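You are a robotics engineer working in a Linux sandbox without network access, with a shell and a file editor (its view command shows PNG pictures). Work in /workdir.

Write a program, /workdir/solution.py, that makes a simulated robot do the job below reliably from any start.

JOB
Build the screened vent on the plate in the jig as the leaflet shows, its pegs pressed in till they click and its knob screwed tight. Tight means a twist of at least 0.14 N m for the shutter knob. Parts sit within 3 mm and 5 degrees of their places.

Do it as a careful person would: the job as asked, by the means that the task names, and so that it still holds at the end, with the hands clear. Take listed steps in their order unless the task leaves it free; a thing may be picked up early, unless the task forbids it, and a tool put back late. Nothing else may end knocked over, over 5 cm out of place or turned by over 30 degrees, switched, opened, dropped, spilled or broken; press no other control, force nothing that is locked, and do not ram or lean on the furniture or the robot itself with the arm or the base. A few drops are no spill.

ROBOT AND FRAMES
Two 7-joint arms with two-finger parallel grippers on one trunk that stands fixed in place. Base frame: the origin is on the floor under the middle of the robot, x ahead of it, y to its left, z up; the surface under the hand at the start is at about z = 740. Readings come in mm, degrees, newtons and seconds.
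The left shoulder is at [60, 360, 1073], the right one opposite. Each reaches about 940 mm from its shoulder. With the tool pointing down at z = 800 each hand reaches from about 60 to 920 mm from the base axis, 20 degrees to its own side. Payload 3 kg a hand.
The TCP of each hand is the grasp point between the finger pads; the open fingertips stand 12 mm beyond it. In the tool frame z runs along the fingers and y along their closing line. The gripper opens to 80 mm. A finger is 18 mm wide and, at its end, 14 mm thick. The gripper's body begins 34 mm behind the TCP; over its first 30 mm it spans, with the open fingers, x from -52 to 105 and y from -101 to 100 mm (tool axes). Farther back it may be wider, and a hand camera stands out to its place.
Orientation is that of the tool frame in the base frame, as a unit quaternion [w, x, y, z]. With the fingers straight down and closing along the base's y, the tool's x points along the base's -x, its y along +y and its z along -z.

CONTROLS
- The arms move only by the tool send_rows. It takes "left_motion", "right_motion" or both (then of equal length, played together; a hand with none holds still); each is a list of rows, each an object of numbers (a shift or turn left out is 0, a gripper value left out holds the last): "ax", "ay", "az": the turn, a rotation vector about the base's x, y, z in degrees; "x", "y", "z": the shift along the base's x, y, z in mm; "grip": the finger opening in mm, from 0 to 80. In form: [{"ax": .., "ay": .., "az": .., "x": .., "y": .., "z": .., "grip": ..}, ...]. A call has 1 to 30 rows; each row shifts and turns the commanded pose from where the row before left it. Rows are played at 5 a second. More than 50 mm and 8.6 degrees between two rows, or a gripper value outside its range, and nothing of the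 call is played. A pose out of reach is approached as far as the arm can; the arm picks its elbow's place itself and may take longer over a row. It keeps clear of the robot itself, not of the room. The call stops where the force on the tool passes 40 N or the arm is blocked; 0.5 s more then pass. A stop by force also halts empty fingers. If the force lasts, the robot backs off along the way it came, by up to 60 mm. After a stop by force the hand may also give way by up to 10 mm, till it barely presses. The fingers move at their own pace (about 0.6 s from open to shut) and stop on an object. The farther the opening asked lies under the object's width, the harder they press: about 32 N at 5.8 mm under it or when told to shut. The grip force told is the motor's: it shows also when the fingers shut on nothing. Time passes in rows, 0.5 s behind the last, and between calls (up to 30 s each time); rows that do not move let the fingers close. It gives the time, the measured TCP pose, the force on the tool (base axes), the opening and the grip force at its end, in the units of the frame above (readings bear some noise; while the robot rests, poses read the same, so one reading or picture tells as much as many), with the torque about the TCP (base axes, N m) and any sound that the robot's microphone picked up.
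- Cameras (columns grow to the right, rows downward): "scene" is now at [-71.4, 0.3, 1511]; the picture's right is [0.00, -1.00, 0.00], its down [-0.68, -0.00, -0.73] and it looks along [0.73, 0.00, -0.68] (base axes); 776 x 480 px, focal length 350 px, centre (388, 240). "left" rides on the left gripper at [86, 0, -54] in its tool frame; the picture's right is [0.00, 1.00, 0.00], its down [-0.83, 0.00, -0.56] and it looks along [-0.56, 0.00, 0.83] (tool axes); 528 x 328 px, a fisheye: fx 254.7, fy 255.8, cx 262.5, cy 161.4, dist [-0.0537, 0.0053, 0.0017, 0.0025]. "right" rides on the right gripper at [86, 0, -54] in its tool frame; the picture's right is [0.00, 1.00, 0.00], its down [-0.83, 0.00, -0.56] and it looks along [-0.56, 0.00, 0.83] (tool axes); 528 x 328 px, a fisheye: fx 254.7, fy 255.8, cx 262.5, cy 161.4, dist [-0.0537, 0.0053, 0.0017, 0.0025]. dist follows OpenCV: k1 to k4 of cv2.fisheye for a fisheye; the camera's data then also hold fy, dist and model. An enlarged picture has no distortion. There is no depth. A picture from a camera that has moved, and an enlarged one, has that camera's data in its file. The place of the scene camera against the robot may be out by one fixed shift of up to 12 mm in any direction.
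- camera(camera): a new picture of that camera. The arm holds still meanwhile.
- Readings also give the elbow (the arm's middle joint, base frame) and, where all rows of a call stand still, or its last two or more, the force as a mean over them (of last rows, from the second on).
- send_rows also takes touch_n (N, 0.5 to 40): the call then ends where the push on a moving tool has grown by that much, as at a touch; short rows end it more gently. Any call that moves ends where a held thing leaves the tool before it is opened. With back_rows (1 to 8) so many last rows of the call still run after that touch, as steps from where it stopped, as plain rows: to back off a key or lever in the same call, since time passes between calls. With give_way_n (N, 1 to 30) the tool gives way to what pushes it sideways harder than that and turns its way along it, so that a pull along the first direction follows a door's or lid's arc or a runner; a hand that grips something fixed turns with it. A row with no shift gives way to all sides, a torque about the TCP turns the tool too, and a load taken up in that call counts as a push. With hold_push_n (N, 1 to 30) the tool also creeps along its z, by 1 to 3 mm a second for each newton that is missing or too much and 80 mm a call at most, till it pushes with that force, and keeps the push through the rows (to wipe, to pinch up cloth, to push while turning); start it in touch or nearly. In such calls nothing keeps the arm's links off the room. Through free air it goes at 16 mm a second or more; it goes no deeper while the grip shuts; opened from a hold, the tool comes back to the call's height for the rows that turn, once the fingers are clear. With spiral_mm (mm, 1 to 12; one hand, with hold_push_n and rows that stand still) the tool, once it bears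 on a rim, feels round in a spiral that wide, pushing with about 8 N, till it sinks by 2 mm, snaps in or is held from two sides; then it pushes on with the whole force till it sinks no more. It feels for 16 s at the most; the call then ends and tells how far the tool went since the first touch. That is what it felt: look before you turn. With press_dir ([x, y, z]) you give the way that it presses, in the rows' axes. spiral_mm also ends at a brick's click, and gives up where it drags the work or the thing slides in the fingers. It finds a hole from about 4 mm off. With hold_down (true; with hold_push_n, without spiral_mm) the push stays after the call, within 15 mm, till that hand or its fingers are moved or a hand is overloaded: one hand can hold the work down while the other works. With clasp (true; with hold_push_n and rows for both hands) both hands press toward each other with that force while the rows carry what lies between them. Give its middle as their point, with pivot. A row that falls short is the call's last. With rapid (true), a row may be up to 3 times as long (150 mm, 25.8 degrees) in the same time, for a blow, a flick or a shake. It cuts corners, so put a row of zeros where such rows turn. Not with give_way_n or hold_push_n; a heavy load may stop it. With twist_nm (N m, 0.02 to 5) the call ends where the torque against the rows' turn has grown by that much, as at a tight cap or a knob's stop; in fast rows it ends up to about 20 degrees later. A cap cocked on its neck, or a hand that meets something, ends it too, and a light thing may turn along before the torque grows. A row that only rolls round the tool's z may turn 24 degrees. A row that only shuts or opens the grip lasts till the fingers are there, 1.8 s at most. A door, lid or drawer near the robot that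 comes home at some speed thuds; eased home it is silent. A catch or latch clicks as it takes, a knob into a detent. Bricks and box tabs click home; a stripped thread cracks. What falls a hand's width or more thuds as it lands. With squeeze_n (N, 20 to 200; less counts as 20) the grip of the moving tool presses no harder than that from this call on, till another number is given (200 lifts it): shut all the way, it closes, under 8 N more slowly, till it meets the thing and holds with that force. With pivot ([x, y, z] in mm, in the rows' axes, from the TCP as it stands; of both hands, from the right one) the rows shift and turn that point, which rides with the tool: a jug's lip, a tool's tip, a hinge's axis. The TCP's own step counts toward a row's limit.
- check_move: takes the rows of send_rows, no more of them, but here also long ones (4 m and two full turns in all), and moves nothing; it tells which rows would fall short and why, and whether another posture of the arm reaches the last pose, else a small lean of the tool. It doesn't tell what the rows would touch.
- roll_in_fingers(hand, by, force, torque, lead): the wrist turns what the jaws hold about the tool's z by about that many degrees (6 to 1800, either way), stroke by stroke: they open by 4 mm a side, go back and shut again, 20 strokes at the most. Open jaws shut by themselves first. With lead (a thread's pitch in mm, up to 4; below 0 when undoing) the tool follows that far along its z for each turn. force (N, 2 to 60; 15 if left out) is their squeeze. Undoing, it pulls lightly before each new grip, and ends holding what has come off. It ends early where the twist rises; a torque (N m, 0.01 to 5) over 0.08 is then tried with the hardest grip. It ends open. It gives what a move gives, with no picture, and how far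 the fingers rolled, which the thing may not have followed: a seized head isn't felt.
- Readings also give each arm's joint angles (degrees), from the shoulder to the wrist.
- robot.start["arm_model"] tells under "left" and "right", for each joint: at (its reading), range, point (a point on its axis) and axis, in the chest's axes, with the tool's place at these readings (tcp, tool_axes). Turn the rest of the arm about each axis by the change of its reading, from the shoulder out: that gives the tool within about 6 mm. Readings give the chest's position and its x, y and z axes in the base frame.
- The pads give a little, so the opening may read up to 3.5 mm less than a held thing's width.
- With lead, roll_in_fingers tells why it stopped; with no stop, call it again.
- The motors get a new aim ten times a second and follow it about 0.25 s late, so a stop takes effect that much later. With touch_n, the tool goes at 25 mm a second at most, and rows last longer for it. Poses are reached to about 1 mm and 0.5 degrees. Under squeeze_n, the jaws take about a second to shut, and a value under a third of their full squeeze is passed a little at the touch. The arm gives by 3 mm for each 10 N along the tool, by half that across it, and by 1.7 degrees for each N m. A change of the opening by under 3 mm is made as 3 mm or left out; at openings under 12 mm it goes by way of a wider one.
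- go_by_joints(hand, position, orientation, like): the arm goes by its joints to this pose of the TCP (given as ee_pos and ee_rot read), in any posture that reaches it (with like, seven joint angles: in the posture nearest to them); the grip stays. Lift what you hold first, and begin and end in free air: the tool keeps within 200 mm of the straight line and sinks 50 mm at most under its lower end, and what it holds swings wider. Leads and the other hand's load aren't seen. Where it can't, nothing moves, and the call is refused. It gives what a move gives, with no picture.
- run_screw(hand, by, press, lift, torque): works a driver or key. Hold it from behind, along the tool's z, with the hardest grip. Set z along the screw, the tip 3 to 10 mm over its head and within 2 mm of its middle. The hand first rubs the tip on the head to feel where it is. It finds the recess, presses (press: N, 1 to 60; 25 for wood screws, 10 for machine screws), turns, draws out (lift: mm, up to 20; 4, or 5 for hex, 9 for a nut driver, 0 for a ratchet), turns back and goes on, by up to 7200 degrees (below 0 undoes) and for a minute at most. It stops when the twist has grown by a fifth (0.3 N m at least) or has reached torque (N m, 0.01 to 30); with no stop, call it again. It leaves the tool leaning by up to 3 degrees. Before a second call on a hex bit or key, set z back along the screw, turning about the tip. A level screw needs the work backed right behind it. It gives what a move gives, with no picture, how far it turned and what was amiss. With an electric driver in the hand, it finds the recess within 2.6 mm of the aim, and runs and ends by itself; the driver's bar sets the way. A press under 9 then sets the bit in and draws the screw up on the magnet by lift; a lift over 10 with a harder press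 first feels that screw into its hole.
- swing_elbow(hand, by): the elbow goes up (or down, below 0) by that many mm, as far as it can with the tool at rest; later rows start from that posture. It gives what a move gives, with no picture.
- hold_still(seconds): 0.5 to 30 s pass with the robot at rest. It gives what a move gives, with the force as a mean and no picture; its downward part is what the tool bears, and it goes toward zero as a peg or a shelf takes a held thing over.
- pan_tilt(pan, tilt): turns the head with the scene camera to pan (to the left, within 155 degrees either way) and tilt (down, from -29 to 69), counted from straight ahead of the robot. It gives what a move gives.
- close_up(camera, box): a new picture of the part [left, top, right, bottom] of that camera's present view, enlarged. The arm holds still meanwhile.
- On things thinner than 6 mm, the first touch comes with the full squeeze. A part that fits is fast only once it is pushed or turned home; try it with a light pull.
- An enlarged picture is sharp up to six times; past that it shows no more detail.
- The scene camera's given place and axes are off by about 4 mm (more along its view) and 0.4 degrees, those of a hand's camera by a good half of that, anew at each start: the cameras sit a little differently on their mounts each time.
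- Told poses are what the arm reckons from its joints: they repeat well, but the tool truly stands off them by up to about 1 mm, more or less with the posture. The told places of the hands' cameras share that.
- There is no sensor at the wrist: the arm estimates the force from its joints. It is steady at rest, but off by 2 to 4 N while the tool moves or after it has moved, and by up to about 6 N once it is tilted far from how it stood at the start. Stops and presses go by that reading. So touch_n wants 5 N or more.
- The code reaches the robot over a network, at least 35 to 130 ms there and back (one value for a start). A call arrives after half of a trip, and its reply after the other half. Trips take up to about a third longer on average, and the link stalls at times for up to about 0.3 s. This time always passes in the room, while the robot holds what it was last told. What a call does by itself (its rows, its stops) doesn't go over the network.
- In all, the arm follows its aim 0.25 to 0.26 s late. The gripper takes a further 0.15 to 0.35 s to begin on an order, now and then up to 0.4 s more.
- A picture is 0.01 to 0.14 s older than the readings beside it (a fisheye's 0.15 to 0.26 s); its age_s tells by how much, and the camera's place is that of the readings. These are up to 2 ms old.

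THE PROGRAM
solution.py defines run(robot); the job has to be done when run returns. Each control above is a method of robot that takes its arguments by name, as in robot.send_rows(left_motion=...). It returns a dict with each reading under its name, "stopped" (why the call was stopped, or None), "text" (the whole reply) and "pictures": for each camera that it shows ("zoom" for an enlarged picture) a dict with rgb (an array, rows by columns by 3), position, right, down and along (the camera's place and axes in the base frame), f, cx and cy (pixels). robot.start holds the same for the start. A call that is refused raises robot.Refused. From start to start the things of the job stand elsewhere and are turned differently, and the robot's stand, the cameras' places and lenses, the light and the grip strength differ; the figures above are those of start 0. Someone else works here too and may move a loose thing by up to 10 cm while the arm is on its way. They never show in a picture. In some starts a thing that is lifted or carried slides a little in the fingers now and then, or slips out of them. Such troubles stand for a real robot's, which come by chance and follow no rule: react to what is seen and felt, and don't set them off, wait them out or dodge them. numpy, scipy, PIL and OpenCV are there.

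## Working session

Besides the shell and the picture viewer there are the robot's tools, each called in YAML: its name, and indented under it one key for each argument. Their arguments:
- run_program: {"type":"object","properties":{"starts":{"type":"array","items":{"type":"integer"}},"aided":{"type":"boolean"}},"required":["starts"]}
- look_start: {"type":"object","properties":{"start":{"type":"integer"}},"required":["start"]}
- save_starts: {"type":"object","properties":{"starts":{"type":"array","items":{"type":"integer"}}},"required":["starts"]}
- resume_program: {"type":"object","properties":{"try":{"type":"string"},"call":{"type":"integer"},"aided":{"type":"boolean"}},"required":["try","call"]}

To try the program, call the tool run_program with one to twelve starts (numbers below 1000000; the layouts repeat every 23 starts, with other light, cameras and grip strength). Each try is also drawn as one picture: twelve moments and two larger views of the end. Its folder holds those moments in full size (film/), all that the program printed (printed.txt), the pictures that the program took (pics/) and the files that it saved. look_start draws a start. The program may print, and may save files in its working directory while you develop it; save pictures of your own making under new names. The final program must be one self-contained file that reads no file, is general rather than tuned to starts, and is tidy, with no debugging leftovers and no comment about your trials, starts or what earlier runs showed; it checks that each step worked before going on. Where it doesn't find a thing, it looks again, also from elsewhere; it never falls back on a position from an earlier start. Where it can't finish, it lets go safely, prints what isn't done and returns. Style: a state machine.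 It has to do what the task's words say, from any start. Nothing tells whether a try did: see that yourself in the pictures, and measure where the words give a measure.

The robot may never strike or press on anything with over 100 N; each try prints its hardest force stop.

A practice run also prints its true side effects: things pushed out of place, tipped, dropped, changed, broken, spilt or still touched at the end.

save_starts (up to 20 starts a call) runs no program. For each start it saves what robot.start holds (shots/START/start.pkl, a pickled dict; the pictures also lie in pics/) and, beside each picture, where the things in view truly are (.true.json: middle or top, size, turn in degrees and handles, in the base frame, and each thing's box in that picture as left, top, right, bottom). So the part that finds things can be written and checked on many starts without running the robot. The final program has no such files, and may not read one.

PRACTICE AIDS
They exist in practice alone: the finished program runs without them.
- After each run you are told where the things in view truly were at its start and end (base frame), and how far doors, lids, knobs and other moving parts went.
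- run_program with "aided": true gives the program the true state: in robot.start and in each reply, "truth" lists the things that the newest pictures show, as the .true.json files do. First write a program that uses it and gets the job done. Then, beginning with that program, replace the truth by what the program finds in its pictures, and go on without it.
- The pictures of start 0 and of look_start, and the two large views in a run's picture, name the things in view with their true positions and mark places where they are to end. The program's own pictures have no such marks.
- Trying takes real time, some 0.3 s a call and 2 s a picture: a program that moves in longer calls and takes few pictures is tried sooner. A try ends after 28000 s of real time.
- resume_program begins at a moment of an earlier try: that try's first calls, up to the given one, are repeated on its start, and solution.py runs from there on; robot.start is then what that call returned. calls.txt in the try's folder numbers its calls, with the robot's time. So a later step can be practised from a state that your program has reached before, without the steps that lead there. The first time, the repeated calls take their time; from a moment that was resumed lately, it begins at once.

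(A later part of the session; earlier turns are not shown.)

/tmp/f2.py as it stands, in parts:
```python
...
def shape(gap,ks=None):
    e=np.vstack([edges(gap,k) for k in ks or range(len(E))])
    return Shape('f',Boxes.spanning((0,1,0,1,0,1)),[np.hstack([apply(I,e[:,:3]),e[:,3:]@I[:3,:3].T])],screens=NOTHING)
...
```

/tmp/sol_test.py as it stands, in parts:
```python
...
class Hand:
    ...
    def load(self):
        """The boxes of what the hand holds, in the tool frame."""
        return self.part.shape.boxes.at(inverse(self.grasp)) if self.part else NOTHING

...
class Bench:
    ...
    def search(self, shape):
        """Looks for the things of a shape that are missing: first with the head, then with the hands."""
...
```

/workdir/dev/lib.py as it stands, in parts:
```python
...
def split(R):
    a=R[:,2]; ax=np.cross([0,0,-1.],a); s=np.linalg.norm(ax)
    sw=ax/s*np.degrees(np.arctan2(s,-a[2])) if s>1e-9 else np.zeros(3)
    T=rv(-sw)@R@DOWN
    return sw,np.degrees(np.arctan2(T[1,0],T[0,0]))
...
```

View /workdir/runs/034_start14/film.png

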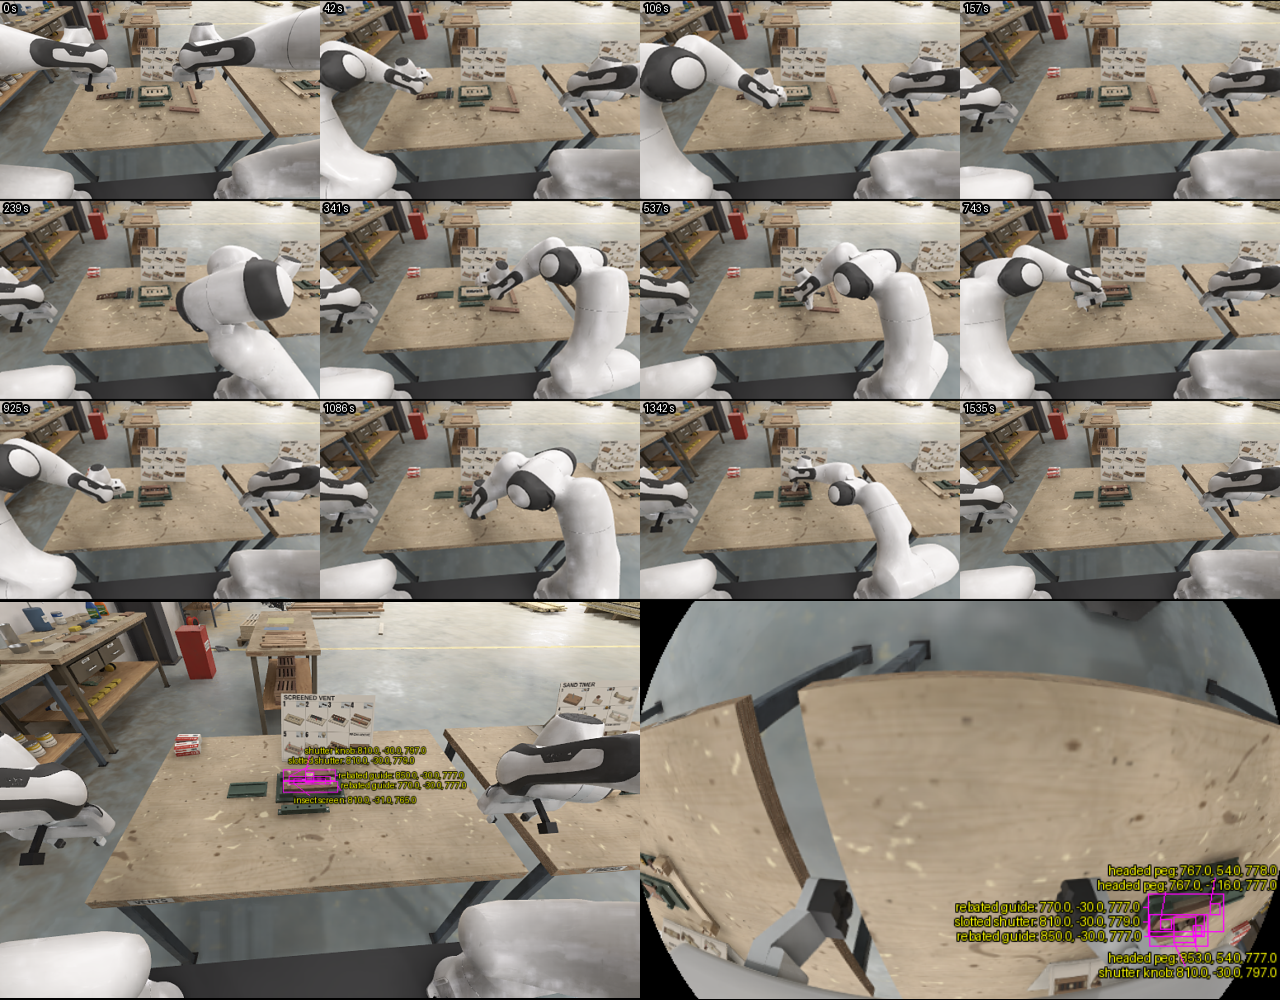

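run_program:
  starts: [21,19,46,47,48,49,50,51]
  aided: true

```text
start 21: the program ran to its end; ended at 1755 s after 855 calls; force stops 0; side effects: none; picture: runs/035_start21/film.png
truly, at the start (base frame, mm): insect screen middle [810.0, 88.0, 756.0], turned 0.0 degrees; slotted shutter middle [779.0, 244.0, 758.0], turned 165.0 degrees; rebated guide middle [800.0, -325.0, 749.0], turned 0.0 degrees; rebated guide middle [939.0, -426.0, 749.0], turned 160.0 degrees; headed peg middle [640.0, -221.0, 747.0], turned -82.0 degrees; headed peg middle [551.0, -180.0, 747.0], turned -121.0 degrees; headed peg middle [819.0, -291.0, 747.0], turned -84.0 degrees; headed peg middle [652.0, -292.0, 747.0], turned -152.0 degrees; shutter knob middle [584.0, 36.0, 758.0], turned 69.0 degrees
truly, at the end (base frame, mm): insect screen middle [810.0, -130.0, 765.0], turned 90.0 degrees; slotted shutter middle [810.0, -130.0, 779.0], turned -90.0 degrees; rebated guide middle [770.0, -130.0, 777.0], turned 90.0 degrees; rebated guide middle [850.0, -130.0, 777.0], turned -90.0 degrees; headed peg middle [853.0, -45.0, 777.0], turned 108.0 degrees; headed peg middle [767.0, -215.0, 777.0], turned -107.0 degrees; headed peg middle [853.0, -215.0, 777.0], turned 17.0 degrees; headed peg middle [767.0, -45.0, 777.0], turned 172.0 degrees; shutter knob middle [810.0, -130.0, 797.0], turned 33.0 degrees
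clearing the room round the jig: the fingers missed the peg
clearing the room round the jig: the fingers missed the peg
the knob: the knob is no longer where it was
the knob: stopped in row 10 (right hand): the held thing left the tool; the commanded pose is now the measured one
the knob: stopped in row 7 (right hand): the held thing left the tool; the commanded pose is now the measured one
The vent is built.

start 19: the program ran to its end; ended at 1657 s after 740 calls; force stops 0; side effects: none; picture: runs/035_start19/film.png
truly, at the start (base frame, mm): insect screen middle [810.0, 188.0, 756.0], turned 0.0 degrees; slotted shutter middle [842.0, 358.0, 758.0], turned -136.0 degrees; rebated guide middle [797.0, -227.0, 749.0], turned -7.0 degrees; rebated guide middle [734.0, -381.0, 749.0], turned 21.0 degrees; headed peg middle [605.0, -115.0, 747.0], turned 84.0 degrees; headed peg middle [562.0, -25.0, 747.0], turned -146.0 degrees; headed peg middle [643.0, 21.0, 747.0], turned -151.0 degrees; headed peg middle [611.0, 82.0, 747.0], turned -156.0 degrees; shutter knob middle [700.0, 46.0, 758.0], turned -18.0 degrees; vent plate middle [810.0, -30.0, 760.0], turned -90.0 degrees
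truly, at the end (base frame, mm): insect screen middle [810.0, -30.0, 765.0], turned -90.0 degrees; slotted shutter middle [809.0, -30.0, 779.0], turned 90.0 degrees; rebated guide middle [770.0, -30.0, 777.0], turned 90.0 degrees; rebated guide middle [850.0, -30.0, 777.0], turned -90.0 degrees; headed peg middle [853.0, 55.0, 777.0], turned 120.0 degrees; headed peg middle [767.0, -115.0, 777.0], turned -169.0 degrees; headed peg middle [767.0, 55.0, 777.0], turned -170.0 degrees; headed peg middle [853.0, -115.0, 777.0], turned -107.0 degrees; shutter knob middle [809.0, -30.0, 797.0], turned -18.0 degrees
The vent is built.

start 46: the program ran to its end; ended at 1719 s after 788 calls; force stops 0; side effects: none; picture: runs/035_start46/film.png
truly, at the start (base frame, mm): insect screen middle [810.0, 188.0, 756.0], turned 0.0 degrees; slotted shutter middle [726.0, 310.0, 759.0], turned 122.0 degrees; rebated guide middle [777.0, -210.0, 749.0], turned -4.0 degrees; rebated guide middle [844.0, -379.0, 749.0], turned 128.0 degrees; headed peg middle [571.0, -111.0, 747.0], turned -136.0 degrees; headed peg middle [591.0, -180.0, 747.0], turned -86.0 degrees; headed peg middle [593.0, 170.0, 747.0], turned -179.0 degrees; headed peg middle [700.0, -30.0, 747.0], turned -73.0 degrees; shutter knob middle [657.0, -303.0, 758.0], turned -9.0 degrees; vent plate middle [810.0, -30.0, 760.0], turned -90.0 degrees
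truly, at the end (base frame, mm): insect screen middle [810.0, -31.0, 765.0], turned -90.0 degrees; slotted shutter middle [810.0, -30.0, 779.0], turned 90.0 degrees; rebated guide middle [770.0, -30.0, 777.0], turned 90.0 degrees; rebated guide middle [850.0, -30.0, 777.0], turned -90.0 degrees; headed peg middle [767.0, -115.0, 777.0], turned 169.0 degrees; headed peg middle [853.0, 55.0, 777.0], turned 99.0 degrees; headed peg middle [767.0, 55.0, 777.0], turned -173.0 degrees; headed peg middle [853.0, -115.0, 777.0], turned -50.0 degrees; shutter knob middle [810.0, -30.0, 799.0], turned -119.0 degrees
the far guide: stopped in row 10 (right hand): the held thing left the tool; the commanded pose is now the measured one
the pegs: stopped in row 11 (right hand): the held thing left the tool; the commanded pose is now the measured one
The vent is built.

start 47: the program ran to its end; ended at 1927 s after 894 calls; force stops 0; side effects: none; picture: runs/035_start47/film.png
truly, at the start (base frame, mm): insect screen middle [810.0, 188.0, 756.0], turned 0.0 degrees; slotted shutter middle [802.0, 299.0, 765.0], turned 171.0 degrees; rebated guide middle [744.0, -237.0, 749.0], turned -7.0 degrees; rebated guide middle [770.0, -346.0, 749.0], turned -177.0 degrees; headed peg middle [501.0, -7.0, 747.0], turned 150.0 degrees; headed peg middle [655.0, -167.0, 747.0], turned -167.0 degrees; headed peg middle [679.0, 106.0, 749.0], turned 37.0 degrees; headed peg middle [754.0, 148.0, 747.0], turned 149.0 degrees; shutter knob middle [615.0, 34.0, 758.0], turned -25.0 degrees
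truly, at the end (base frame, mm): insect screen middle [810.0, -30.0, 765.0], turned -90.0 degrees; slotted shutter middle [811.0, -30.0, 779.0], turned 90.0 degrees; rebated guide middle [770.0, -30.0, 777.0], turned 90.0 degrees; rebated guide middle [850.0, -30.0, 777.0], turned -90.0 degrees; headed peg middle [767.0, -115.0, 777.0], turned 169.0 degrees; headed peg middle [853.0, 55.0, 777.0], turned 99.0 degrees; headed peg middle [767.0, 55.0, 777.0], turned 167.0 degrees; headed peg middle [853.0, -115.0, 777.0], turned -121.0 degrees; shutter knob middle [811.0, -30.0, 797.0], turned 4.0 degrees
the far guide: the guide is no longer where it was
the pegs: stopped in row 17 (left hand): the held thing left the tool; the commanded pose is now the measured one
the pegs: the peg does not find its hole
the pegs: stopped in row 5 (right hand): the held thing left the tool; the commanded pose is now the measured one
The vent is built.

start 48: the program ran to its end; ended at 1372 s after 652 calls; force stops 0; side effects: none; picture: runs/035_start48/film.png
truly, at the start (base frame, mm): insect screen middle [810.0, 288.0, 756.0], turned 0.0 degrees; slotted shutter middle [758.0, 427.0, 761.0], turned 117.0 degrees; rebated guide middle [766.0, -151.0, 749.0], turned 13.0 degrees; rebated guide middle [853.0, -236.0, 749.0], turned 2.0 degrees; headed peg middle [558.0, -61.0, 747.0], turned 176.0 degrees; headed peg middle [659.0, -64.0, 747.0], turned -129.0 degrees; headed peg middle [697.0, 94.0, 747.0], turned -23.0 degrees; headed peg middle [625.0, 275.0, 747.0], turned 112.0 degrees; shutter knob middle [586.0, 78.0, 758.0], turned 37.0 degrees; vent plate middle [810.0, 70.0, 760.0], turned -90.0 degrees
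truly, at the end (base frame, mm): insect screen middle [810.0, 70.0, 765.0], turned -90.0 degrees; slotted shutter middle [810.0, 70.0, 779.0], turned -90.0 degrees; rebated guide middle [850.0, 70.0, 777.0], turned -90.0 degrees; rebated guide middle [770.0, 70.0, 777.0], turned 90.0 degrees; headed peg middle [767.0, 155.0, 777.0], turned -163.0 degrees; headed peg middle [853.0, 155.0, 778.0], turned 91.0 degrees; headed peg middle [853.0, -15.0, 777.0], turned -170.0 degrees; headed peg middle [767.0, -15.0, 777.0], turned -103.0 degrees; shutter knob middle [810.0, 70.0, 801.0], turned -41.0 degrees
the screen: the fingers cannot get there
the near guide: the guide is no longer where it was
The vent is built.

start 49: the program ran to its end; ended at 1429 s after 662 calls; force stops 0; side effects: none; picture: runs/035_start49/film.png
truly, at the start (base frame, mm): insect screen middle [810.0, 188.0, 756.0], turned 0.0 degrees; slotted shutter middle [897.0, 292.0, 753.0], turned -59.0 degrees; rebated guide middle [800.0, -225.0, 749.0], turned 0.0 degrees; rebated guide middle [742.0, -372.0, 749.0], turned 135.0 degrees; headed peg middle [801.0, 256.0, 752.0], turned -32.0 degrees; headed peg middle [587.0, -202.0, 747.0], turned -57.0 degrees; headed peg middle [574.0, 1.0, 747.0], turned -164.0 degrees; headed peg middle [655.0, 102.0, 750.0], turned 72.0 degrees; shutter knob middle [780.0, 122.0, 758.0], turned -176.0 degrees; vent plate middle [810.0, -30.0, 760.0], turned -90.0 degrees
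truly, at the end (base frame, mm): insect screen middle [810.0, -30.0, 765.0], turned -90.0 degrees; slotted shutter middle [811.0, -29.0, 779.0], turned -90.0 degrees; rebated guide middle [770.0, -30.0, 777.0], turned 90.0 degrees; rebated guide middle [850.0, -30.0, 777.0], turned -90.0 degrees; headed peg middle [767.0, 55.0, 778.0], turned -125.0 degrees; headed peg middle [853.0, -115.0, 777.0], turned -139.0 degrees; headed peg middle [853.0, 55.0, 777.0], turned 98.0 degrees; headed peg middle [767.0, -115.0, 777.0], turned -172.0 degrees; shutter knob middle [811.0, -29.0, 797.0], turned -177.0 degrees
The vent is built.

start 50: the program ran to its end; ended at 1735 s after 856 calls; force stops 0; side effects: none; picture: runs/035_start50/film.png
truly, at the start (base frame, mm): insect screen middle [810.0, 388.0, 756.0], turned 0.0 degrees; slotted shutter middle [790.0, 492.0, 765.0], turned -46.0 degrees; rebated guide middle [700.0, -37.0, 749.0], turned 8.0 degrees; rebated guide middle [800.0, -134.0, 749.0], turned 12.0 degrees; headed peg middle [662.0, 94.0, 749.0], turned -36.0 degrees; headed peg middle [667.0, 393.0, 747.0], turned -145.0 degrees; headed peg middle [751.0, 317.0, 754.0], turned 115.0 degrees; headed peg middle [625.0, 202.0, 747.0], turned -140.0 degrees; shutter knob middle [909.0, 194.0, 758.0], turned -14.0 degrees; vent plate middle [810.0, 170.0, 760.0], turned -90.0 degrees
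truly, at the end (base frame, mm): insect screen middle [810.0, 169.0, 765.0], turned -90.0 degrees; slotted shutter middle [810.0, 169.0, 779.0], turned -89.0 degrees; rebated guide middle [850.0, 170.0, 777.0], turned -90.0 degrees; rebated guide middle [770.0, 170.0, 777.0], turned 90.0 degrees; headed peg middle [767.0, 85.0, 778.0], turned 168.0 degrees; headed peg middle [853.0, 85.0, 777.0], turned -149.0 degrees; headed peg middle [853.0, 255.0, 777.0], turned 87.0 degrees; headed peg middle [767.0, 255.0, 777.0], turned -147.0 degrees; shutter knob middle [810.0, 169.0, 797.0], turned -14.0 degrees
The vent is built.

start 51: the program ran to its end; ended at 1799 s after 829 calls; force stops 1, the hardest at 40 N; side effects: none; picture: runs/035_start51/film.png
truly, at the start (base frame, mm): insect screen middle [810.0, 188.0, 756.0], turned 0.0 degrees; slotted shutter middle [794.0, 332.0, 760.0], turned 161.0 degrees; rebated guide middle [748.0, -208.0, 749.0], turned -10.0 degrees; rebated guide middle [860.0, -324.0, 749.0], turned -177.0 degrees; headed peg middle [758.0, 243.0, 747.0], turned 137.0 degrees; headed peg middle [700.0, 151.0, 747.0], turned -58.0 degrees; headed peg middle [634.0, -5.0, 747.0], turned 74.0 degrees; headed peg middle [709.0, -13.0, 747.0], turned -145.0 degrees; shutter knob middle [563.0, 84.0, 758.0], turned -51.0 degrees; vent plate middle [810.0, -30.0, 760.0], turned -90.0 degrees
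truly, at the end (base frame, mm): insect screen middle [810.0, -30.0, 765.0], turned -90.0 degrees; slotted shutter middle [810.0, -31.0, 779.0], turned 90.0 degrees; rebated guide middle [770.0, -30.0, 777.0], turned 90.0 degrees; rebated guide middle [850.0, -30.0, 777.0], turned -90.0 degrees; headed peg middle [767.0, 55.0, 777.0], turned -148.0 degrees; headed peg middle [853.0, -115.0, 777.0], turned -140.0 degrees; headed peg middle [767.0, -115.0, 777.0], turned -108.0 degrees; headed peg middle [853.0, 55.0, 778.0], turned -79.0 degrees; shutter knob middle [810.0, -31.0, 797.0], turned -53.0 degrees
the pegs: stopped in row 12 (left hand): the held thing left the tool; the commanded pose is now the measured one
the knob: the shutter is not seen in its place
The vent is built.
```

```bash
cd /workdir && dev/st 035; for s in 46 48; do n=$(grep "STATE TIGHTEN" runs/035_start$s/log.txt | head -1 | awk '{print $1}'); grep -A400 "STATE TIGHTEN" runs/035_start$s/log.txt | grep -E "stroke|holds|STATE|twist.*stopped|slide" | sed -e 's/  */ /g' | cut -c1-230 | tail -n 32; echo; done
```

```text
035_start19: 0:SURVEY 94:SCREEN 118 132 137:SHUTTER 160 166:CLEAR 175 192 192:FAR_GUIDE 221 228:NEAR_GUIDE 271 276:PEGS 304 315 320 341 354 359 403 415 421 486 497 502 502:KNOB 536 546:TIGHTEN 676:CHECK 689 704 
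035_start21: 0:SURVEY 76:SCREEN 103 118 123:SHUTTER 165 171:CLEAR [T181] 214 [T224] 259 295 295:FAR_GUIDE 326 333:NEAR_GUIDE 369 374:PEGS 395 406 411 431 443 448 489 500 505 544 556 562 562:KNOB [T578] 595 [T636] 642 [T660] 677 704 713:TIGHTEN 824:CHECK 
035_start46: 0:SURVEY 116:SCREEN 141 154 159:SHUTTER 184 189:CLEAR 221 221:FAR_GUIDE [T239] 274 302 357 364:NEAR_GUIDE 405 410:PEGS [T423] 447 470 481 486 506 519 524 545 557 563 605 616 621 621:KNOB 654 663:TIGHTEN 754:CHECK 
035_start47: 0:SURVEY 78:SCREEN 104 118 124:SHUTTER 148 179 185:CLEAR 205 223 241 241:FAR_GUIDE [T254] 292 317 324:NEAR_GUIDE 362 367:PEGS 389 400 405 [T419] 451 [T477] 506 529 540 551 556 [T572] 590 630 641 646 669 681 687 687:KNOB 723 733:TIGHTEN 842:CHECK 857 
035_start48: 0:SURVEY 96:SCREEN 120 [T127] 165 169:SHUTTER 193 199:CLEAR 218 236 236:FAR_GUIDE 266 273:NEAR_GUIDE [T296] 329 366 372:PEGS 391 403 408 431 443 448 469 481 486 527 538 543 543:KNOB 573 582:TIGHTEN 617:CHECK 
035_start49: 0:SURVEY 79:SCREEN 101 116 121:SHUTTER 145 150:CLEAR 171 171:FAR_GUIDE 201 208:NEAR_GUIDE 246 251:PEGS 271 284 290 313 324 330 369 380 386 427 438 443 443:KNOB 477 487:TIGHTEN 610:CHECK 625 
035_start50: 0:SURVEY 171:SCREEN 193 198:SHUTTER 222 227:CLEAR [J279] 323 341 359 359:FAR_GUIDE 391 397:NEAR_GUIDE 455 460:PEGS 479 490 495 516 527 532 571 584 589 627 638 643 643:KNOB 672 683:TIGHTEN 788:CHECK 801:PEGS 805 805:KNOB 813:TIGHTEN 826:CHECK 
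035_start51: 0:SURVEY 106:SCREEN 130 144 149:SHUTTER 194 201:CLEAR 220 240 240:FAR_GUIDE 271 277:NEAR_GUIDE 320 325:PEGS 349 361 366 [T380] 413 441 453 459 500 512 517 555 [F565] 566 571 571:KNOB 601 [T607] 607 615:TIGHTEN 650:CHECK 684:KNOB 692:TIGHTEN 793:CHECK 
 689 stroke 4 100 [809.0, -29.0, 802.0] yaw-53.0 tilt0 [783.0, 820.0] [809.0, -29.0, 779.0] yaw90.0 tilt0 [768.0, 791.0]
 694 stroke 5 100 [809.0, -30.0, 802.0] yaw-152.0 tilt1 [783.0, 820.0] [809.0, -30.0, 779.0] yaw90.0 tilt1 [768.0, 791.0]
 699 > send_rows right 16 {'twist_nm': 0.3} [807.8, -30.2, 814.3] F [1.2, 0.4, 0.0] T [-0.13, -0.03, 0.07] gap 30.0 stopped in row 9 (right hand): the torque grew by the amount asked; the commanded pose is now the measured one
 699 stroke 6 54 [809.0, -30.0, 801.0] yaw154.0 tilt1 [783.0, 820.0] [809.0, -30.0, 779.0] yaw90.0 tilt1 [768.0, 791.0]
 704 stroke 7 100 [809.0, -29.0, 801.0] yaw54.0 tilt0 [782.0, 819.0] [809.0, -29.0, 779.0] yaw90.0 tilt0 [768.0, 790.0]
 708 > send_rows right 16 {'twist_nm': 0.3} [807.7, -30.2, 814.1] F [0.6, -1.1, 1.5] T [-0.03, -0.28, 0.0] gap 30.0 stopped in row 7 (right hand): the torque grew by the amount asked; the commanded pose is now the measured one
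 708 stroke 8 37 [809.0, -29.0, 801.0] yaw17.0 tilt0 [782.0, 819.0] [809.0, -29.0, 779.0] yaw90.0 tilt0 [768.0, 790.0]
 713 stroke 9 100 [810.0, -29.0, 800.0] yaw-83.0 tilt0 [782.0, 819.0] [810.0, -29.0, 779.0] yaw89.0 tilt0 [768.0, 790.0]
 718 > send_rows right 16 {'twist_nm': 0.3} [808.0, -31.3, 814.8] F [1.3, 0.8, -0.8] T [-0.08, -0.01, 0.0] gap 30.0 stopped in row 6 (right hand): the torque grew by the amount asked; the commanded pose is now the measured one
 718 stroke 10 30 [810.0, -30.0, 800.0] yaw-113.0 tilt0 [782.0, 819.0] [810.0, -30.0, 779.0] yaw90.0 tilt0 [768.0, 790.0]
 722 > send_rows right 30 {'twist_nm': 0.3} [806.8, -29.9, 813.9] F [0.2, 1.1, 0.3] T [-0.1, -0.05, 0.1] gap 29.6 stopped in row 28 (right hand): the torque grew by the amount asked; the commanded pose is now the measured one
 722 stroke 11 51 [809.0, -29.0, 800.0] yaw-164.0 tilt0 [782.0, 819.0] [809.0, -29.0, 779.0] yaw90.0 tilt0 [768.0, 790.0]
 726 > send_rows right 16 {'twist_nm': 0.3} [807.7, -30.6, 812.8] F [-0.8, 0.4, 0.2] T [-0.08, -0.21, -0.05] gap 30.0 stopped in row 8 (right hand): the torque grew by the amount asked; the commanded pose is now the measured one
 726 stroke 12 35 [810.0, -29.0, 800.0] yaw161.0 tilt0 [782.0, 819.0] [810.0, -29.0, 779.0] yaw90.0 tilt0 [768.0, 790.0]
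 731 stroke 13 100 [810.0, -29.0, 800.0] yaw61.0 tilt0 [781.0, 818.0] [810.0, -29.0, 779.0] yaw90.0 tilt0 [768.0, 790.0]
 735 stroke 14 100 [810.0, -29.0, 800.0] yaw-38.0 tilt0 [781.0, 818.0] [810.0, -29.0, 779.0] yaw89.0 tilt0 [768.0, 790.0]
 740 > send_rows right 16 {'twist_nm': 0.3} [809.1, -31.4, 812.0] F [0.8, -1.4, 0.9] T [-0.03, -0.15, 0.08] gap 30.0 stopped in row 4 (right hand): the torque grew by the amount asked; the commanded pose is now the measured one
 740 stroke 15 10 [810.0, -30.0, 800.0] yaw-49.0 tilt0 [781.0, 818.0] [810.0, -30.0, 779.0] yaw90.0 tilt0 [768.0, 790.0]
 744 > send_rows right 30 {'twist_nm': 0.3} [807.2, -30.2, 811.9] F [0.7, -0.3, 1.5] T [-0.03, -0.01, 0.17] gap 30.0 stopped in row 26 (right hand): the torque grew by the amount asked; the commanded pose is now the measured one
 744 stroke 16 47 [810.0, -29.0, 799.0] yaw-97.0 tilt0 [781.0, 818.0] [810.0, -29.0, 779.0] yaw90.0 tilt0 [768.0, 790.0]
 748 > send_rows right 16 {'twist_nm': 0.3} [808.8, -32.2, 811.9] F [0.6, 0.8, 0.1] T [-0.29, -0.05, -0.07] gap 30.0 stopped in row 5 (right hand): the torque grew by the amount asked; the commanded pose is now the measured one
 748 stroke 17 21 [810.0, -31.0, 799.0] yaw-117.0 tilt0 [781.0, 818.0] [810.0, -31.0, 779.0] yaw90.0 tilt0 [768.0, 790.0]
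 752 > send_rows right 30 {'twist_nm': 0.3} [809.2, -31.5, 811.2] F [1.2, 0.8, 1.2] T [-0.27, -0.01, 0.03] gap 30.0 stopped in row 4 (right hand): the torque grew by the amount asked; the commanded pose is now the measured one
 752 stroke 18 2 [810.0, -30.0, 799.0] yaw-119.0 tilt0 [781.0, 818.0] [810.0, -30.0, 779.0] yaw90.0 tilt0 [768.0, 790.0]
 754 STATE CHECK
 759 holds Fit 0.53/0.62 <809.6 -30.9 767.9 y-269.6 z[-0.0, 0.0, 1.0]> [1. 0.6 0.6] plate [-0.4 0.5 0.5] [810.0, -30.0, 779.0] yaw90.0 tilt0 [768.0, 790.0]
 763 holds Fit 0.72/0.76 <852.9 -114.7 792.6 y0.0 z[-0.0, -0.0, 1.0]> [0.3 0.3 0.2] plate [-0.3 0.9 0.8] [853.0, -115.0, 777.0] yaw-50.0 tilt0 [756.0, 799.0]
 768 holds Fit 0.73/0.77 <852.8 56.0 792.1 y-0.0 z[-0.0, 0.0, 1.0]> [0.1 0. 0.7] plate [-0.5 2. 0.7] [853.0, 55.0, 777.0] yaw99.0 tilt0 [756.0, 799.0]
 773 holds Fit 0.73/0.79 <766.7 -114.8 791.6 y0.0 z[0.0, -0.0, 1.0]> [0.1 0.5 0.7] plate [-1.3 1. 0.2] [767.0, -115.0, 777.0] yaw169.0 tilt0 [756.0, 799.0]
 778 holds Fit 0.78/0.82 <766.8 55.8 791.0 y0.0 z[-0.0, 0.0, 1.0]> [0.3 0. 1.4] plate [-1. 1.7 0.4] [767.0, 55.0, 777.0] yaw-173.0 tilt0 [756.0, 799.0]
 783 holds Fit 0.48/0.55 <809.9 -30.7 767.4 y-269.7 z[-0.0, 0.0, 1.0]> [0.8 0.7 1.5] plate [-0.3 0.8 0.9] [810.0, -30.0, 779.0] yaw90.0 tilt0 [768.0, 790.0]
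 787 holds Fit 0.76/0.78 <809.1 -30.3 781.7 y0.0 z[-0.0, -0.0, 1.0]> [0.2 2.4 1.2] plate [-0.9 -1.1 1.5] [810.0, -30.0, 799.0] yaw-119.0 tilt0 [781.0, 818.0]

 582 STATE TIGHTEN
 589 stroke 0 100 [810.0, 70.0, 803.0] yaw-65.0 tilt1 [784.0, 821.0] [810.0, 70.0, 779.0] yaw-91.0 tilt0 [768.0, 790.0]
 594 > send_rows left 16 {'twist_nm': 0.3} [808.9, 68.7, 815.2] F [0.7, -2.5, 0.7] T [0.11, 0.12, 0.28] gap 29.7 stopped in row 4 (left hand): the torque grew by the amount asked; the commanded pose is now the measured one
 594 stroke 1 18 [810.0, 69.0, 802.0] yaw-83.0 tilt0 [784.0, 821.0] [810.0, 69.0, 779.0] yaw-89.0 tilt0 [768.0, 790.0]
 599 > send_rows left 23 {'twist_nm': 0.3} [808.7, 69.2, 815.6] F [0.2, -1.5, 1.5] T [0.13, 0.07, 0.28] gap 29.7 stopped in row 4 (left hand): the torque grew by the amount asked; the commanded pose is now the measured one
 599 stroke 2 62 [810.0, 68.0, 802.0] yaw-145.0 tilt0 [784.0, 821.0] [810.0, 68.0, 779.0] yaw-90.0 tilt0 [768.0, 790.0]
 603 stroke 3 100 [810.0, 71.0, 802.0] yaw116.0 tilt0 [783.0, 820.0] [810.0, 71.0, 779.0] yaw-91.0 tilt0 [768.0, 790.0]
 607 stroke 4 100 [810.0, 70.0, 802.0] yaw16.0 tilt0 [783.0, 820.0] [810.0, 70.0, 779.0] yaw-90.0 tilt0 [768.0, 790.0]
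 611 > send_rows left 16 {'twist_nm': 0.3} [808.9, 70.4, 814.4] F [0.7, -0.3, 2.3] T [0.04, 0.29, 0.35] gap 29.7 stopped in row 9 (left hand): the torque grew by the amount asked; the commanded pose is now the measured one
 611 stroke 5 49 [810.0, 70.0, 802.0] yaw-33.0 tilt0 [783.0, 820.0] [810.0, 70.0, 779.0] yaw-90.0 tilt0 [768.0, 790.0]
 615 > send_rows left 30 {'twist_nm': 0.3} [808.1, 69.4, 814.7] F [1.5, -2.1, 2.7] T [0.14, 0.29, 0.34] gap 29.7 stopped in row 6 (left hand): the torque grew by the amount asked; the commanded pose is now the measured one
 615 stroke 6 8 [810.0, 70.0, 801.0] yaw-41.0 tilt0 [783.0, 820.0] [810.0, 70.0, 779.0] yaw-90.0 tilt0 [768.0, 790.0]
 617 STATE CHECK
 622 holds Fit 0.59/0.59 <809.5 70.5 766.4 y-90.1 z[-0.0, -0.0, 1.0]> [0.1 0.7 1.5] plate [ 0.2 -0.7 -0.1] [810.0, 70.0, 779.0] yaw-90.0 tilt0 [768.0, 790.0]
 628 holds Fit 0.51/0.56 <853.2 -13.3 790.9 y0.0 z[0.0, -0.0, 1.0]> [0.3 1.3 1.6] plate [ 1.5 -1.4 0.6] [853.0, -15.0, 777.0] yaw-170.0 tilt0 [756.0, 799.0]
 633 holds Fit 0.82/0.86 <852.4 155.7 791.4 y0.0 z[-0.0, -0.0, 1.0]> [0.1 0.3 0.7] plate [ 0.4 -0.9 0.1] [853.0, 155.0, 778.0] yaw91.0 tilt0 [756.0, 799.0]
 638 holds Fit 0.76/0.80 <766.8 -13.7 793.4 y0.0 z[-0.0, -0.0, 1.0]> [0.1 0.1 0.2] plate [ 0.6 -0.6 1.3] [767.0, -15.0, 777.0] yaw-103.0 tilt0 [756.0, 799.0]
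 643 holds Fit 0.83/0.87 <766.2 156.0 791.3 y0.0 z[0.0, 0.0, 1.0]> [0.1 0.2 0.7] plate [-0.3 -0.8 0.1] [767.0, 155.0, 777.0] yaw-163.0 tilt0 [756.0, 799.0]
 647 holds Fit 0.54/0.59 <808.9 71.2 767.5 y-89.7 z[-0.0, -0.0, 1.0]> [0.8 1. 0.2] plate [-0. 0.1 -0.3] [810.0, 70.0, 779.0] yaw-90.0 tilt0 [768.0, 790.0]
 651 holds Fit 0.54/0.55 <809.4 69.2 781.6 y-0.0 z[-0.0, 0.0, 1.0]> [0.4 1.9 2.6] plate [0. 0. 0.] [810.0, 70.0, 801.0] yaw-41.0 tilt0 [783.0, 820.0]
```

```bash
cd /workdir && python - <<'E'
import glob,re
for d in sorted(glob.glob('runs/03[0-5]_*')):
    try: L=open(d+'/log.txt').read().split('\n')
    except: continue
    out=[];T=None
    for l in L:
        if 'twist_nm' in l:
            m=re.search(r'T \[(.*?)\]',l); T=float(m.group(1).split(',')[2]); st='stopped' in l
        m=re.search(r'stroke (\d+) (\d+) \[(.*?)\]',l)
        if m:
            z=float(m.group(3).split(',')[2])
            out.append(('%s%s:%.2f'%(m.group(2),'S' if st else '',T))+('@%d'%(z-797) if st else ''))
    if out: print(d[5:],sum(int(re.match(r'\d+',o).group()) for o in out),' '.join(o.replace('100:','').replace('0.','.') for o in out))
E
```

```text
030_start10 2185 -.12 -.20 -.15 -.14 -.18 -.24 -.14 -.20 -.15 -.19 -.21 -.20 -.19 -.12 -.06 -.18 -.29 -.20 -.08 -.05 -.23 78S:-.25@0 7S:-.18@0
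030_start11 2138 .04 -.07 30S:-.22@5 .16 .00 -.02 -.09 .10 -.05 .02 -.10 -.15 .00 29S:-.04@2 .06 .03 .06 .05 -.10 .15 .06 -.08 68S:.09@0 11S:.07@0
030_start12 2157 -.03 .01 .02 .04 60S:.02@5 63S:.27@4 -.07 -.04 .06 -.17 .13 .01 -.07 .06 -.05 -.06 .19 -.13 .08 .15 .02 -.05 30S:-.10@0 4S:.07@0
030_start13 2196 35S:.12@6 -.04 .13 -.12 .08 -.08 .07 -.13 29S:.04@4 -.01 .02 -.01 .07 .10 .03 .01 .16 .10 .16 98S:.14@1 .05 .13 .26 33S:-.05@0 1S:.33@0
030_start7 2168 .09 .06 .01 .04 .10 .06 88S:.18@4 .05 .15 .04 .00 .19 .16 .26 .14 .13 .06 .12 .04 71S:.15@2 .15 98S:.17@0 5S:-.01@0 3S:.09@0 3S:.07@0
030_start9 2154 .06 .11 .05 .14 .05 .07 .09 .16 .07 .09 .10 .05 .17 .15 .16 .10 .16 .12 .17 .03 101:.01 45S:-.07@0 8S:.09@0
031_start15 2164 .01 -.02 -.16 -.05 -.11 -.11 -.10 -.07 -.05 .05 .09 .06 -.05 -.12 -.11 -.06 -.16 .06 .02 -.09 -.12 61S:-.21@0 3S:-.05@0
031_start16 2218 -.03 .03 -.13 .04 -.01 -.09 -.01 .06 .10 -.07 -.05 -.06 -.04 -.08 .04 .01 .05 .00 101:.06 -.07 .03 .24 8S:.11@0 9S:.26@0
031_start17 2163 -.07 -.11 .00 -.05 -.11 -.10 -.10 -.12 -.03 -.05 -.08 -.05 -.04 .04 .01 .01 -.07 -.07 -.06 -.04 -.11 61S:-.24@0 2S:-.18@0
031_start18 2166 .02 -.05 -.13 -.04 .01 .01 .14 32S:.08@4 -.11 -.06 .03 -.03 -.05 -.01 -.07 -.09 .12 .02 .06 .03 -.02 -.04 32S:-.12@0 2S:-.06@0
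033_start19 200 -.21 -.24
034_start14 2167 .04 .03 .06 -.03 .15 .06 .20 .25 .11 .13 .05 .08 .01 .10 34S:.24@2 .06 .02 .03 .01 -.03 .10 .02 31S:-.11@0 2S:.02@0
035_start19 2168 .07 -.12 -.07 -.08 8S:.11@5 -.04 .00 -.21 99:.00 -.06 -.06 17S:-.01@3 -.15 -.07 -.25 -.20 101:.13 .02 -.08 3S:-.13@1 .01 -.02 -.13 -.10 40S:-.29@0 0S:-.13@0
035_start21 2171 .05 .13 .12 .09 .01 .22 .11 98S:-.07@4 .00 .25 .17 -.03 .07 .18 .22 .26 .08 -.01 .00 .15 .14 70S:.17@0 3S:.11@0
035_start46 1192 .14 .03 5S:-.09@5 .17 -.02 .07 54S:.07@4 -.11 37S:.00@4 .03 30S:.00@3 51S:.10@3 35S:-.05@3 -.02 .19 10S:.08@3 47S:.17@2 21S:-.07@2 2S:.03@2
035_start47 2190 -.06 -.12 -.10 -.02 .02 -.06 -.18 .09 .02 -.09 -.13 .01 -.07 .04 .02 .00 -.06 -.09 .04 .03 -.05 89S:-.17@0 1S:.03@0
035_start48 437 .33 18S:.28@5 62S:.28@5 .42 .25 49S:.35@5 8S:.34@4
035_start49 2170 .01 .03 -.04 .11 -.13 53S:-.09@4 .07 -.02 -.12 -.12 -.02 .01 -.12 .07 -.15 .01 -.04 -.04 .04 .02 .02 69S:.10@0 35S:.06@0 10S:-.12@0 3S:-.11@0
035_start50 2161 .06 -.03 .08 .00 .03 .06 .04 .07 .06 .02 .08 .06 .10 .03 .06 -.02 .04 .15 .11 .07 .09 48S:-.19@0 9S:.06@0 1S:-.01@0 3S:.02@0
035_start51 2188 .28 26S:.12@5 89S:.49@5 .21 .37 20S:.38@5 11S:.26@4 .09 .31 .13 .15 .15 .45 .09 .23 39S:.39@2 .22 .17 .21 .15 27S:.23@1 .20 .31 .34 .18 74S:.21@0 2S:.31@0
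```

```bash
cd /workdir && ls runs/035_start48/v | awk -F. '$2=="jpg" && $1>570 && $1<660' | tr '\n' ' '; python - <<'E'
import pickle,cv2,numpy as np,glob
ims=[]
for r,lo in (('035_start48',582),('035_start46',663),('035_start19',546),('035_start49',487)):
    f=sorted(f for f in glob.glob('/workdir/runs/%s/v/*.pkl'%r) if int(f[-8:-4])>lo)[0]
    d=pickle.load(open(f,'rb')); im=d['rgb']; h,w=im.shape[:2]
    ims.append(cv2.resize(im[h//2-130:h//2+130,w//2-130:w//2+130],(400,400),interpolation=cv2.INTER_CUBIC))
cv2.imwrite('/tmp/a.png',np.hstack(ims)[...,::-1])
E
```

```text
0576.jpg 0578.jpg 0580.jpg 0582.jpg 0584.jpg 0620.jpg 0622.jpg 0625.jpg 0628.jpg 0631.jpg 0633.jpg 0636.jpg 0638.jpg 0641.jpg 0643.jpg 0645.jpg 0647.jpg 0649.jpg 0651.jpg 
```

View /tmp/a.png

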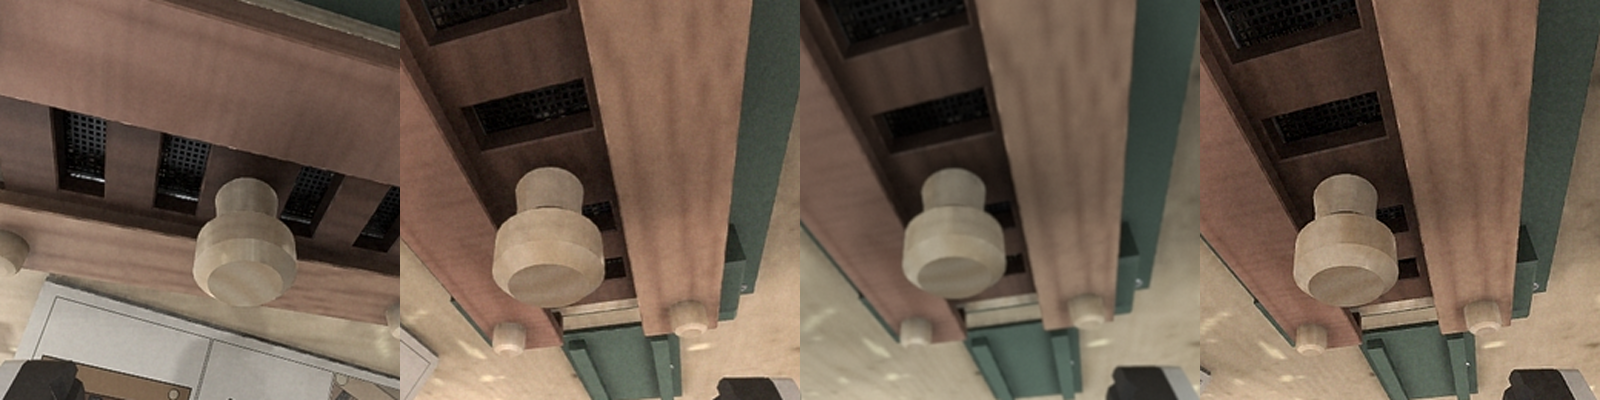

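```bash
cd /workdir && for d in runs/03[0-5]_*; do [ -f $d/log.txt ] && grep holds $d/log.txt | awk '{print}' | grep -E ", (79[6-9]|80[0-4])\.0\] yaw" | sed -E 's/.*Fit ([0-9.]+)\/.*> (\[[^]]*\]) plate.*, ([0-9]+)\.0\] yaw.*/\1 \2 \3;/' | tr -s ' ' | tr '\n' ' ' && echo " $d"; done
```

```text
 377 holds Fit 0.65/0.67 <851.7 154.9 811.1 y0.0 z[-0.0, -0.0, 1.0]> [ 0.8 0. 20.8] [853.0, 155.0, 796.0] yaw110.0 tilt1 [775.0, 818.0]  452 holds Fit 0.63/0.66 <765.5 -13.9 810.1 y0.0 z[-0.0, -0.0, 1.0]> [ 0.2 1. 18. ] [767.0, -15.0, 796.0] yaw-100.0 tilt1 [775.0, 817.0]  560 holds Fit 0.83/0.85 <808.9 70.5 784.2 y-0.0 z[-0.0, 0.0, 1.0]> [0.1 0.2 5.6] [810.0, 70.0, 803.0] yaw-70.0 tilt0 [784.0, 821.0]  703 holds Fit 0.85/0.87 <809.0 71.3 778.3 y-0.0 z[-0.0, 0.0, 1.0]> [0.1 1. 0.4] [810.0, 71.0, 797.0] yaw-71.0 tilt0 [778.0, 815.0]  runs/030_start10
 342 holds Fit 0.60/0.63 <851.9 -166.5 809.6 y0.0 z[-0.0, -0.0, 1.0]> [ 0.7 0.8 20.1] [853.0, -166.0, 796.0] yaw-107.0 tilt1 [774.0, 817.0]  450 holds Fit 0.60/0.63 <765.8 -166.5 809.5 y0.0 z[-0.0, -0.0, 1.0]> [ 0.5 0.1 20.8] [767.0, -166.0, 796.0] yaw-107.0 tilt1 [774.0, 817.0]  527 holds Fit 0.74/0.76 <808.2 -81.0 782.9 y-0.0 z[-0.0, 0.0, 1.0]> [0.9 0.9 4.6] [809.0, -81.0, 803.0] yaw-134.0 tilt0 [784.0, 821.0]  679 holds Fit 0.85/0.88 <808.2 -79.8 777.4 y0.0 z[-0.0, 0.0, 1.0]> [0.7 2.2 0.5] [809.0, -79.0, 797.0] yaw-107.0 tilt0 [778.0, 815.0]  runs/030_start11
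 496 holds Fit 0.55/0.56 <853.7 56.7 810.9 y-0.0 z[0.0, 0.0, 1.0]> [ 0.7 0.4 19.3] [854.0, 56.0, 796.0] yaw121.0 tilt1 [775.0, 817.0]  695 holds Fit 0.79/0.81 <811.1 -30.4 784.3 y0.0 z[-0.0, -0.0, 1.0]> [0.5 0.3 4.8] [811.0, -31.0, 803.0] yaw-85.0 tilt0 [784.0, 821.0]  860 holds Fit 0.81/0.82 <811.1 -30.3 779.0 y0.0 z[-0.0, -0.0, 1.0]> [0.5 0.5 0.8] [811.0, -31.0, 797.0] yaw-78.0 tilt0 [778.0, 815.0]  runs/030_start12
 354 holds Fit 0.57/0.58 <854.1 52.9 811.7 y0.0 z[0.0, 0.0, 1.0]> [ 0.7 0.7 21.9] [853.0, 54.0, 796.0] yaw121.0 tilt3 [774.0, 818.0]  423 holds Fit 0.64/0.67 <767.2 -116.5 813.4 y0.0 z[-0.0, -0.0, 1.0]> [ 0.2 0.3 21.1] [767.0, -116.0, 798.0] yaw-65.0 tilt0 [777.0, 819.0]  522 holds Fit 0.77/0.79 <810.9 -31.8 783.8 y0.0 z[-0.0, -0.0, 1.0]> [0.5 0.1 5.4] [811.0, -31.0, 803.0] yaw52.0 tilt0 [784.0, 821.0]  679 holds Fit 0.79/0.81 <810.6 -30.1 777.6 y-0.0 z[-0.0, 0.0, 1.0]> [0.1 2. 1. ] [810.0, -30.0, 797.0] yaw51.0 tilt0 [778.0, 815.0]  runs/030_start13
 625 holds Fit 0.79/0.80 <807.6 -29.5 783.0 y0.0 z[-0.0, -0.0, 1.0]> [0.6 0.6 5.4] [809.0, -30.0, 803.0] yaw150.0 tilt0 [784.0, 821.0]  769 holds Fit 0.72/0.74 <807.9 -30.1 778.6 y0.0 z[0.0, 0.0, 1.0]> [0.2 0.7 0.7] [810.0, -30.0, 797.0] yaw150.0 tilt0 [778.0, 815.0]  811 holds Fit 0.69/0.70 <808.5 -30.1 777.6 y0.0 z[0.0, 0.0, 1.0]> [0.2 0.6 0.1] [810.0, -30.0, 797.0] yaw150.0 tilt0 [778.0, 815.0]  runs/030_start7
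 392 holds Fit 0.56/0.58 <766.6 -166.5 809.4 y0.0 z[-0.0, -0.0, 1.0]> [ 0.1 0.2 18.5] [767.0, -166.0, 796.0] yaw-107.0 tilt2 [774.0, 817.0]  487 holds Fit 0.74/0.76 <810.3 -81.8 784.8 y0.0 z[-0.0, -0.0, 1.0]> [0.3 0.2 5.8] [811.0, -81.0, 803.0] yaw171.0 tilt0 [784.0, 821.0]  648 holds Fit 0.82/0.85 <810.0 -79.8 778.5 y0.0 z[-0.0, 0.0, 1.0]> [0.2 2.7 0.2] [810.0, -79.0, 797.0] yaw177.0 tilt0 [778.0, 815.0]  runs/030_start9
 runs/031_start14
0.70 [ 0.4 0.9 19.2] 796; 0.68 [0.4 2.2 5.4] 803; 0.86 [0.4 1.2 1.7] 797;  runs/031_start15
0.72 [ 0.3 0.7 19.9] 796; 0.76 [0.1 4.2 4.5] 803; 0.86 [0.1 0.3 1.7] 797;  runs/031_start16
0.44 [ 0.3 0. 18.7] 796; 0.81 [0.6 0.6 4.9] 803; 0.78 [0. 1.5 2.4] 797;  runs/031_start17
0.43 [ 0.2 0.1 19. ] 797; 0.67 [ 0.7 0.7 19.3] 796; 0.53 [0.1 1.7 6.2] 803; 0.81 [0. 2.6 2.4] 797;  runs/031_start18
0.63 [ 0.7 0.5 19.5] 796;  runs/031_start19
 runs/033_start14
0.78 [1.9 2.2 1.1] 796;  runs/033_start19
 runs/033_start21
0.62 [ 0.6 0. 19.5] 796; 0.67 [ 1.7 1.6 19.4] 796; 0.77 [0.4 1.2 4.8] 803; 0.84 [0.2 2.1 1.8] 797;  runs/034_start14
0.59 [ 0.8 0.1 19.6] 797; 0.83 [0. 1.8 4.8] 803; 0.87 [0.5 1.9 1.5] 797;  runs/035_start19
0.80 [0.2 1.2 4.5] 803; 0.84 [0.1 2. 2.2] 797;  runs/035_start21
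0.65 [ 0.4 0.8 20. ] 796; 0.49 [ 0.5 0.1 20.9] 798; 0.59 [ 0. 0. 19.3] 796; 0.80 [0.1 2.1 4.4] 803; 0.76 [0.2 2.4 1.2] 799;  runs/035_start46
0.51 [ 0.6 0.4 20.6] 798; 0.81 [0.4 2.4 3.8] 803; 0.80 [2. 2.3 1.9] 797;  runs/035_start47
0.70 [ 0.7 0.9 19.1] 796; 0.77 [0.4 1.4 4.5] 803; 0.54 [0.4 1.9 2.6] 801;  runs/035_start48
0.59 [ 0.1 0.1 19. ] 797; 0.78 [0.1 0.8 4.4] 803; 0.80 [0. 2.1 2.2] 797;  runs/035_start49
0.51 [ 0.6 0.5 20. ] 797; 0.74 [ 0.7 0.5 18.2] 796; 0.75 [0.3 0.5 5.5] 803; 0.72 [0. 1. 2.6] 797; 0.77 [0.1 1.1 2.4] 797;  runs/035_start50
0.81 [0.2 1.9 4.6] 803; 0.75 [0.3 1.3 3.7] 801; 0.81 [0.3 1.7 3.8] 801; 0.73 [0.3 2.4 2.4] 797;  runs/035_start51
```

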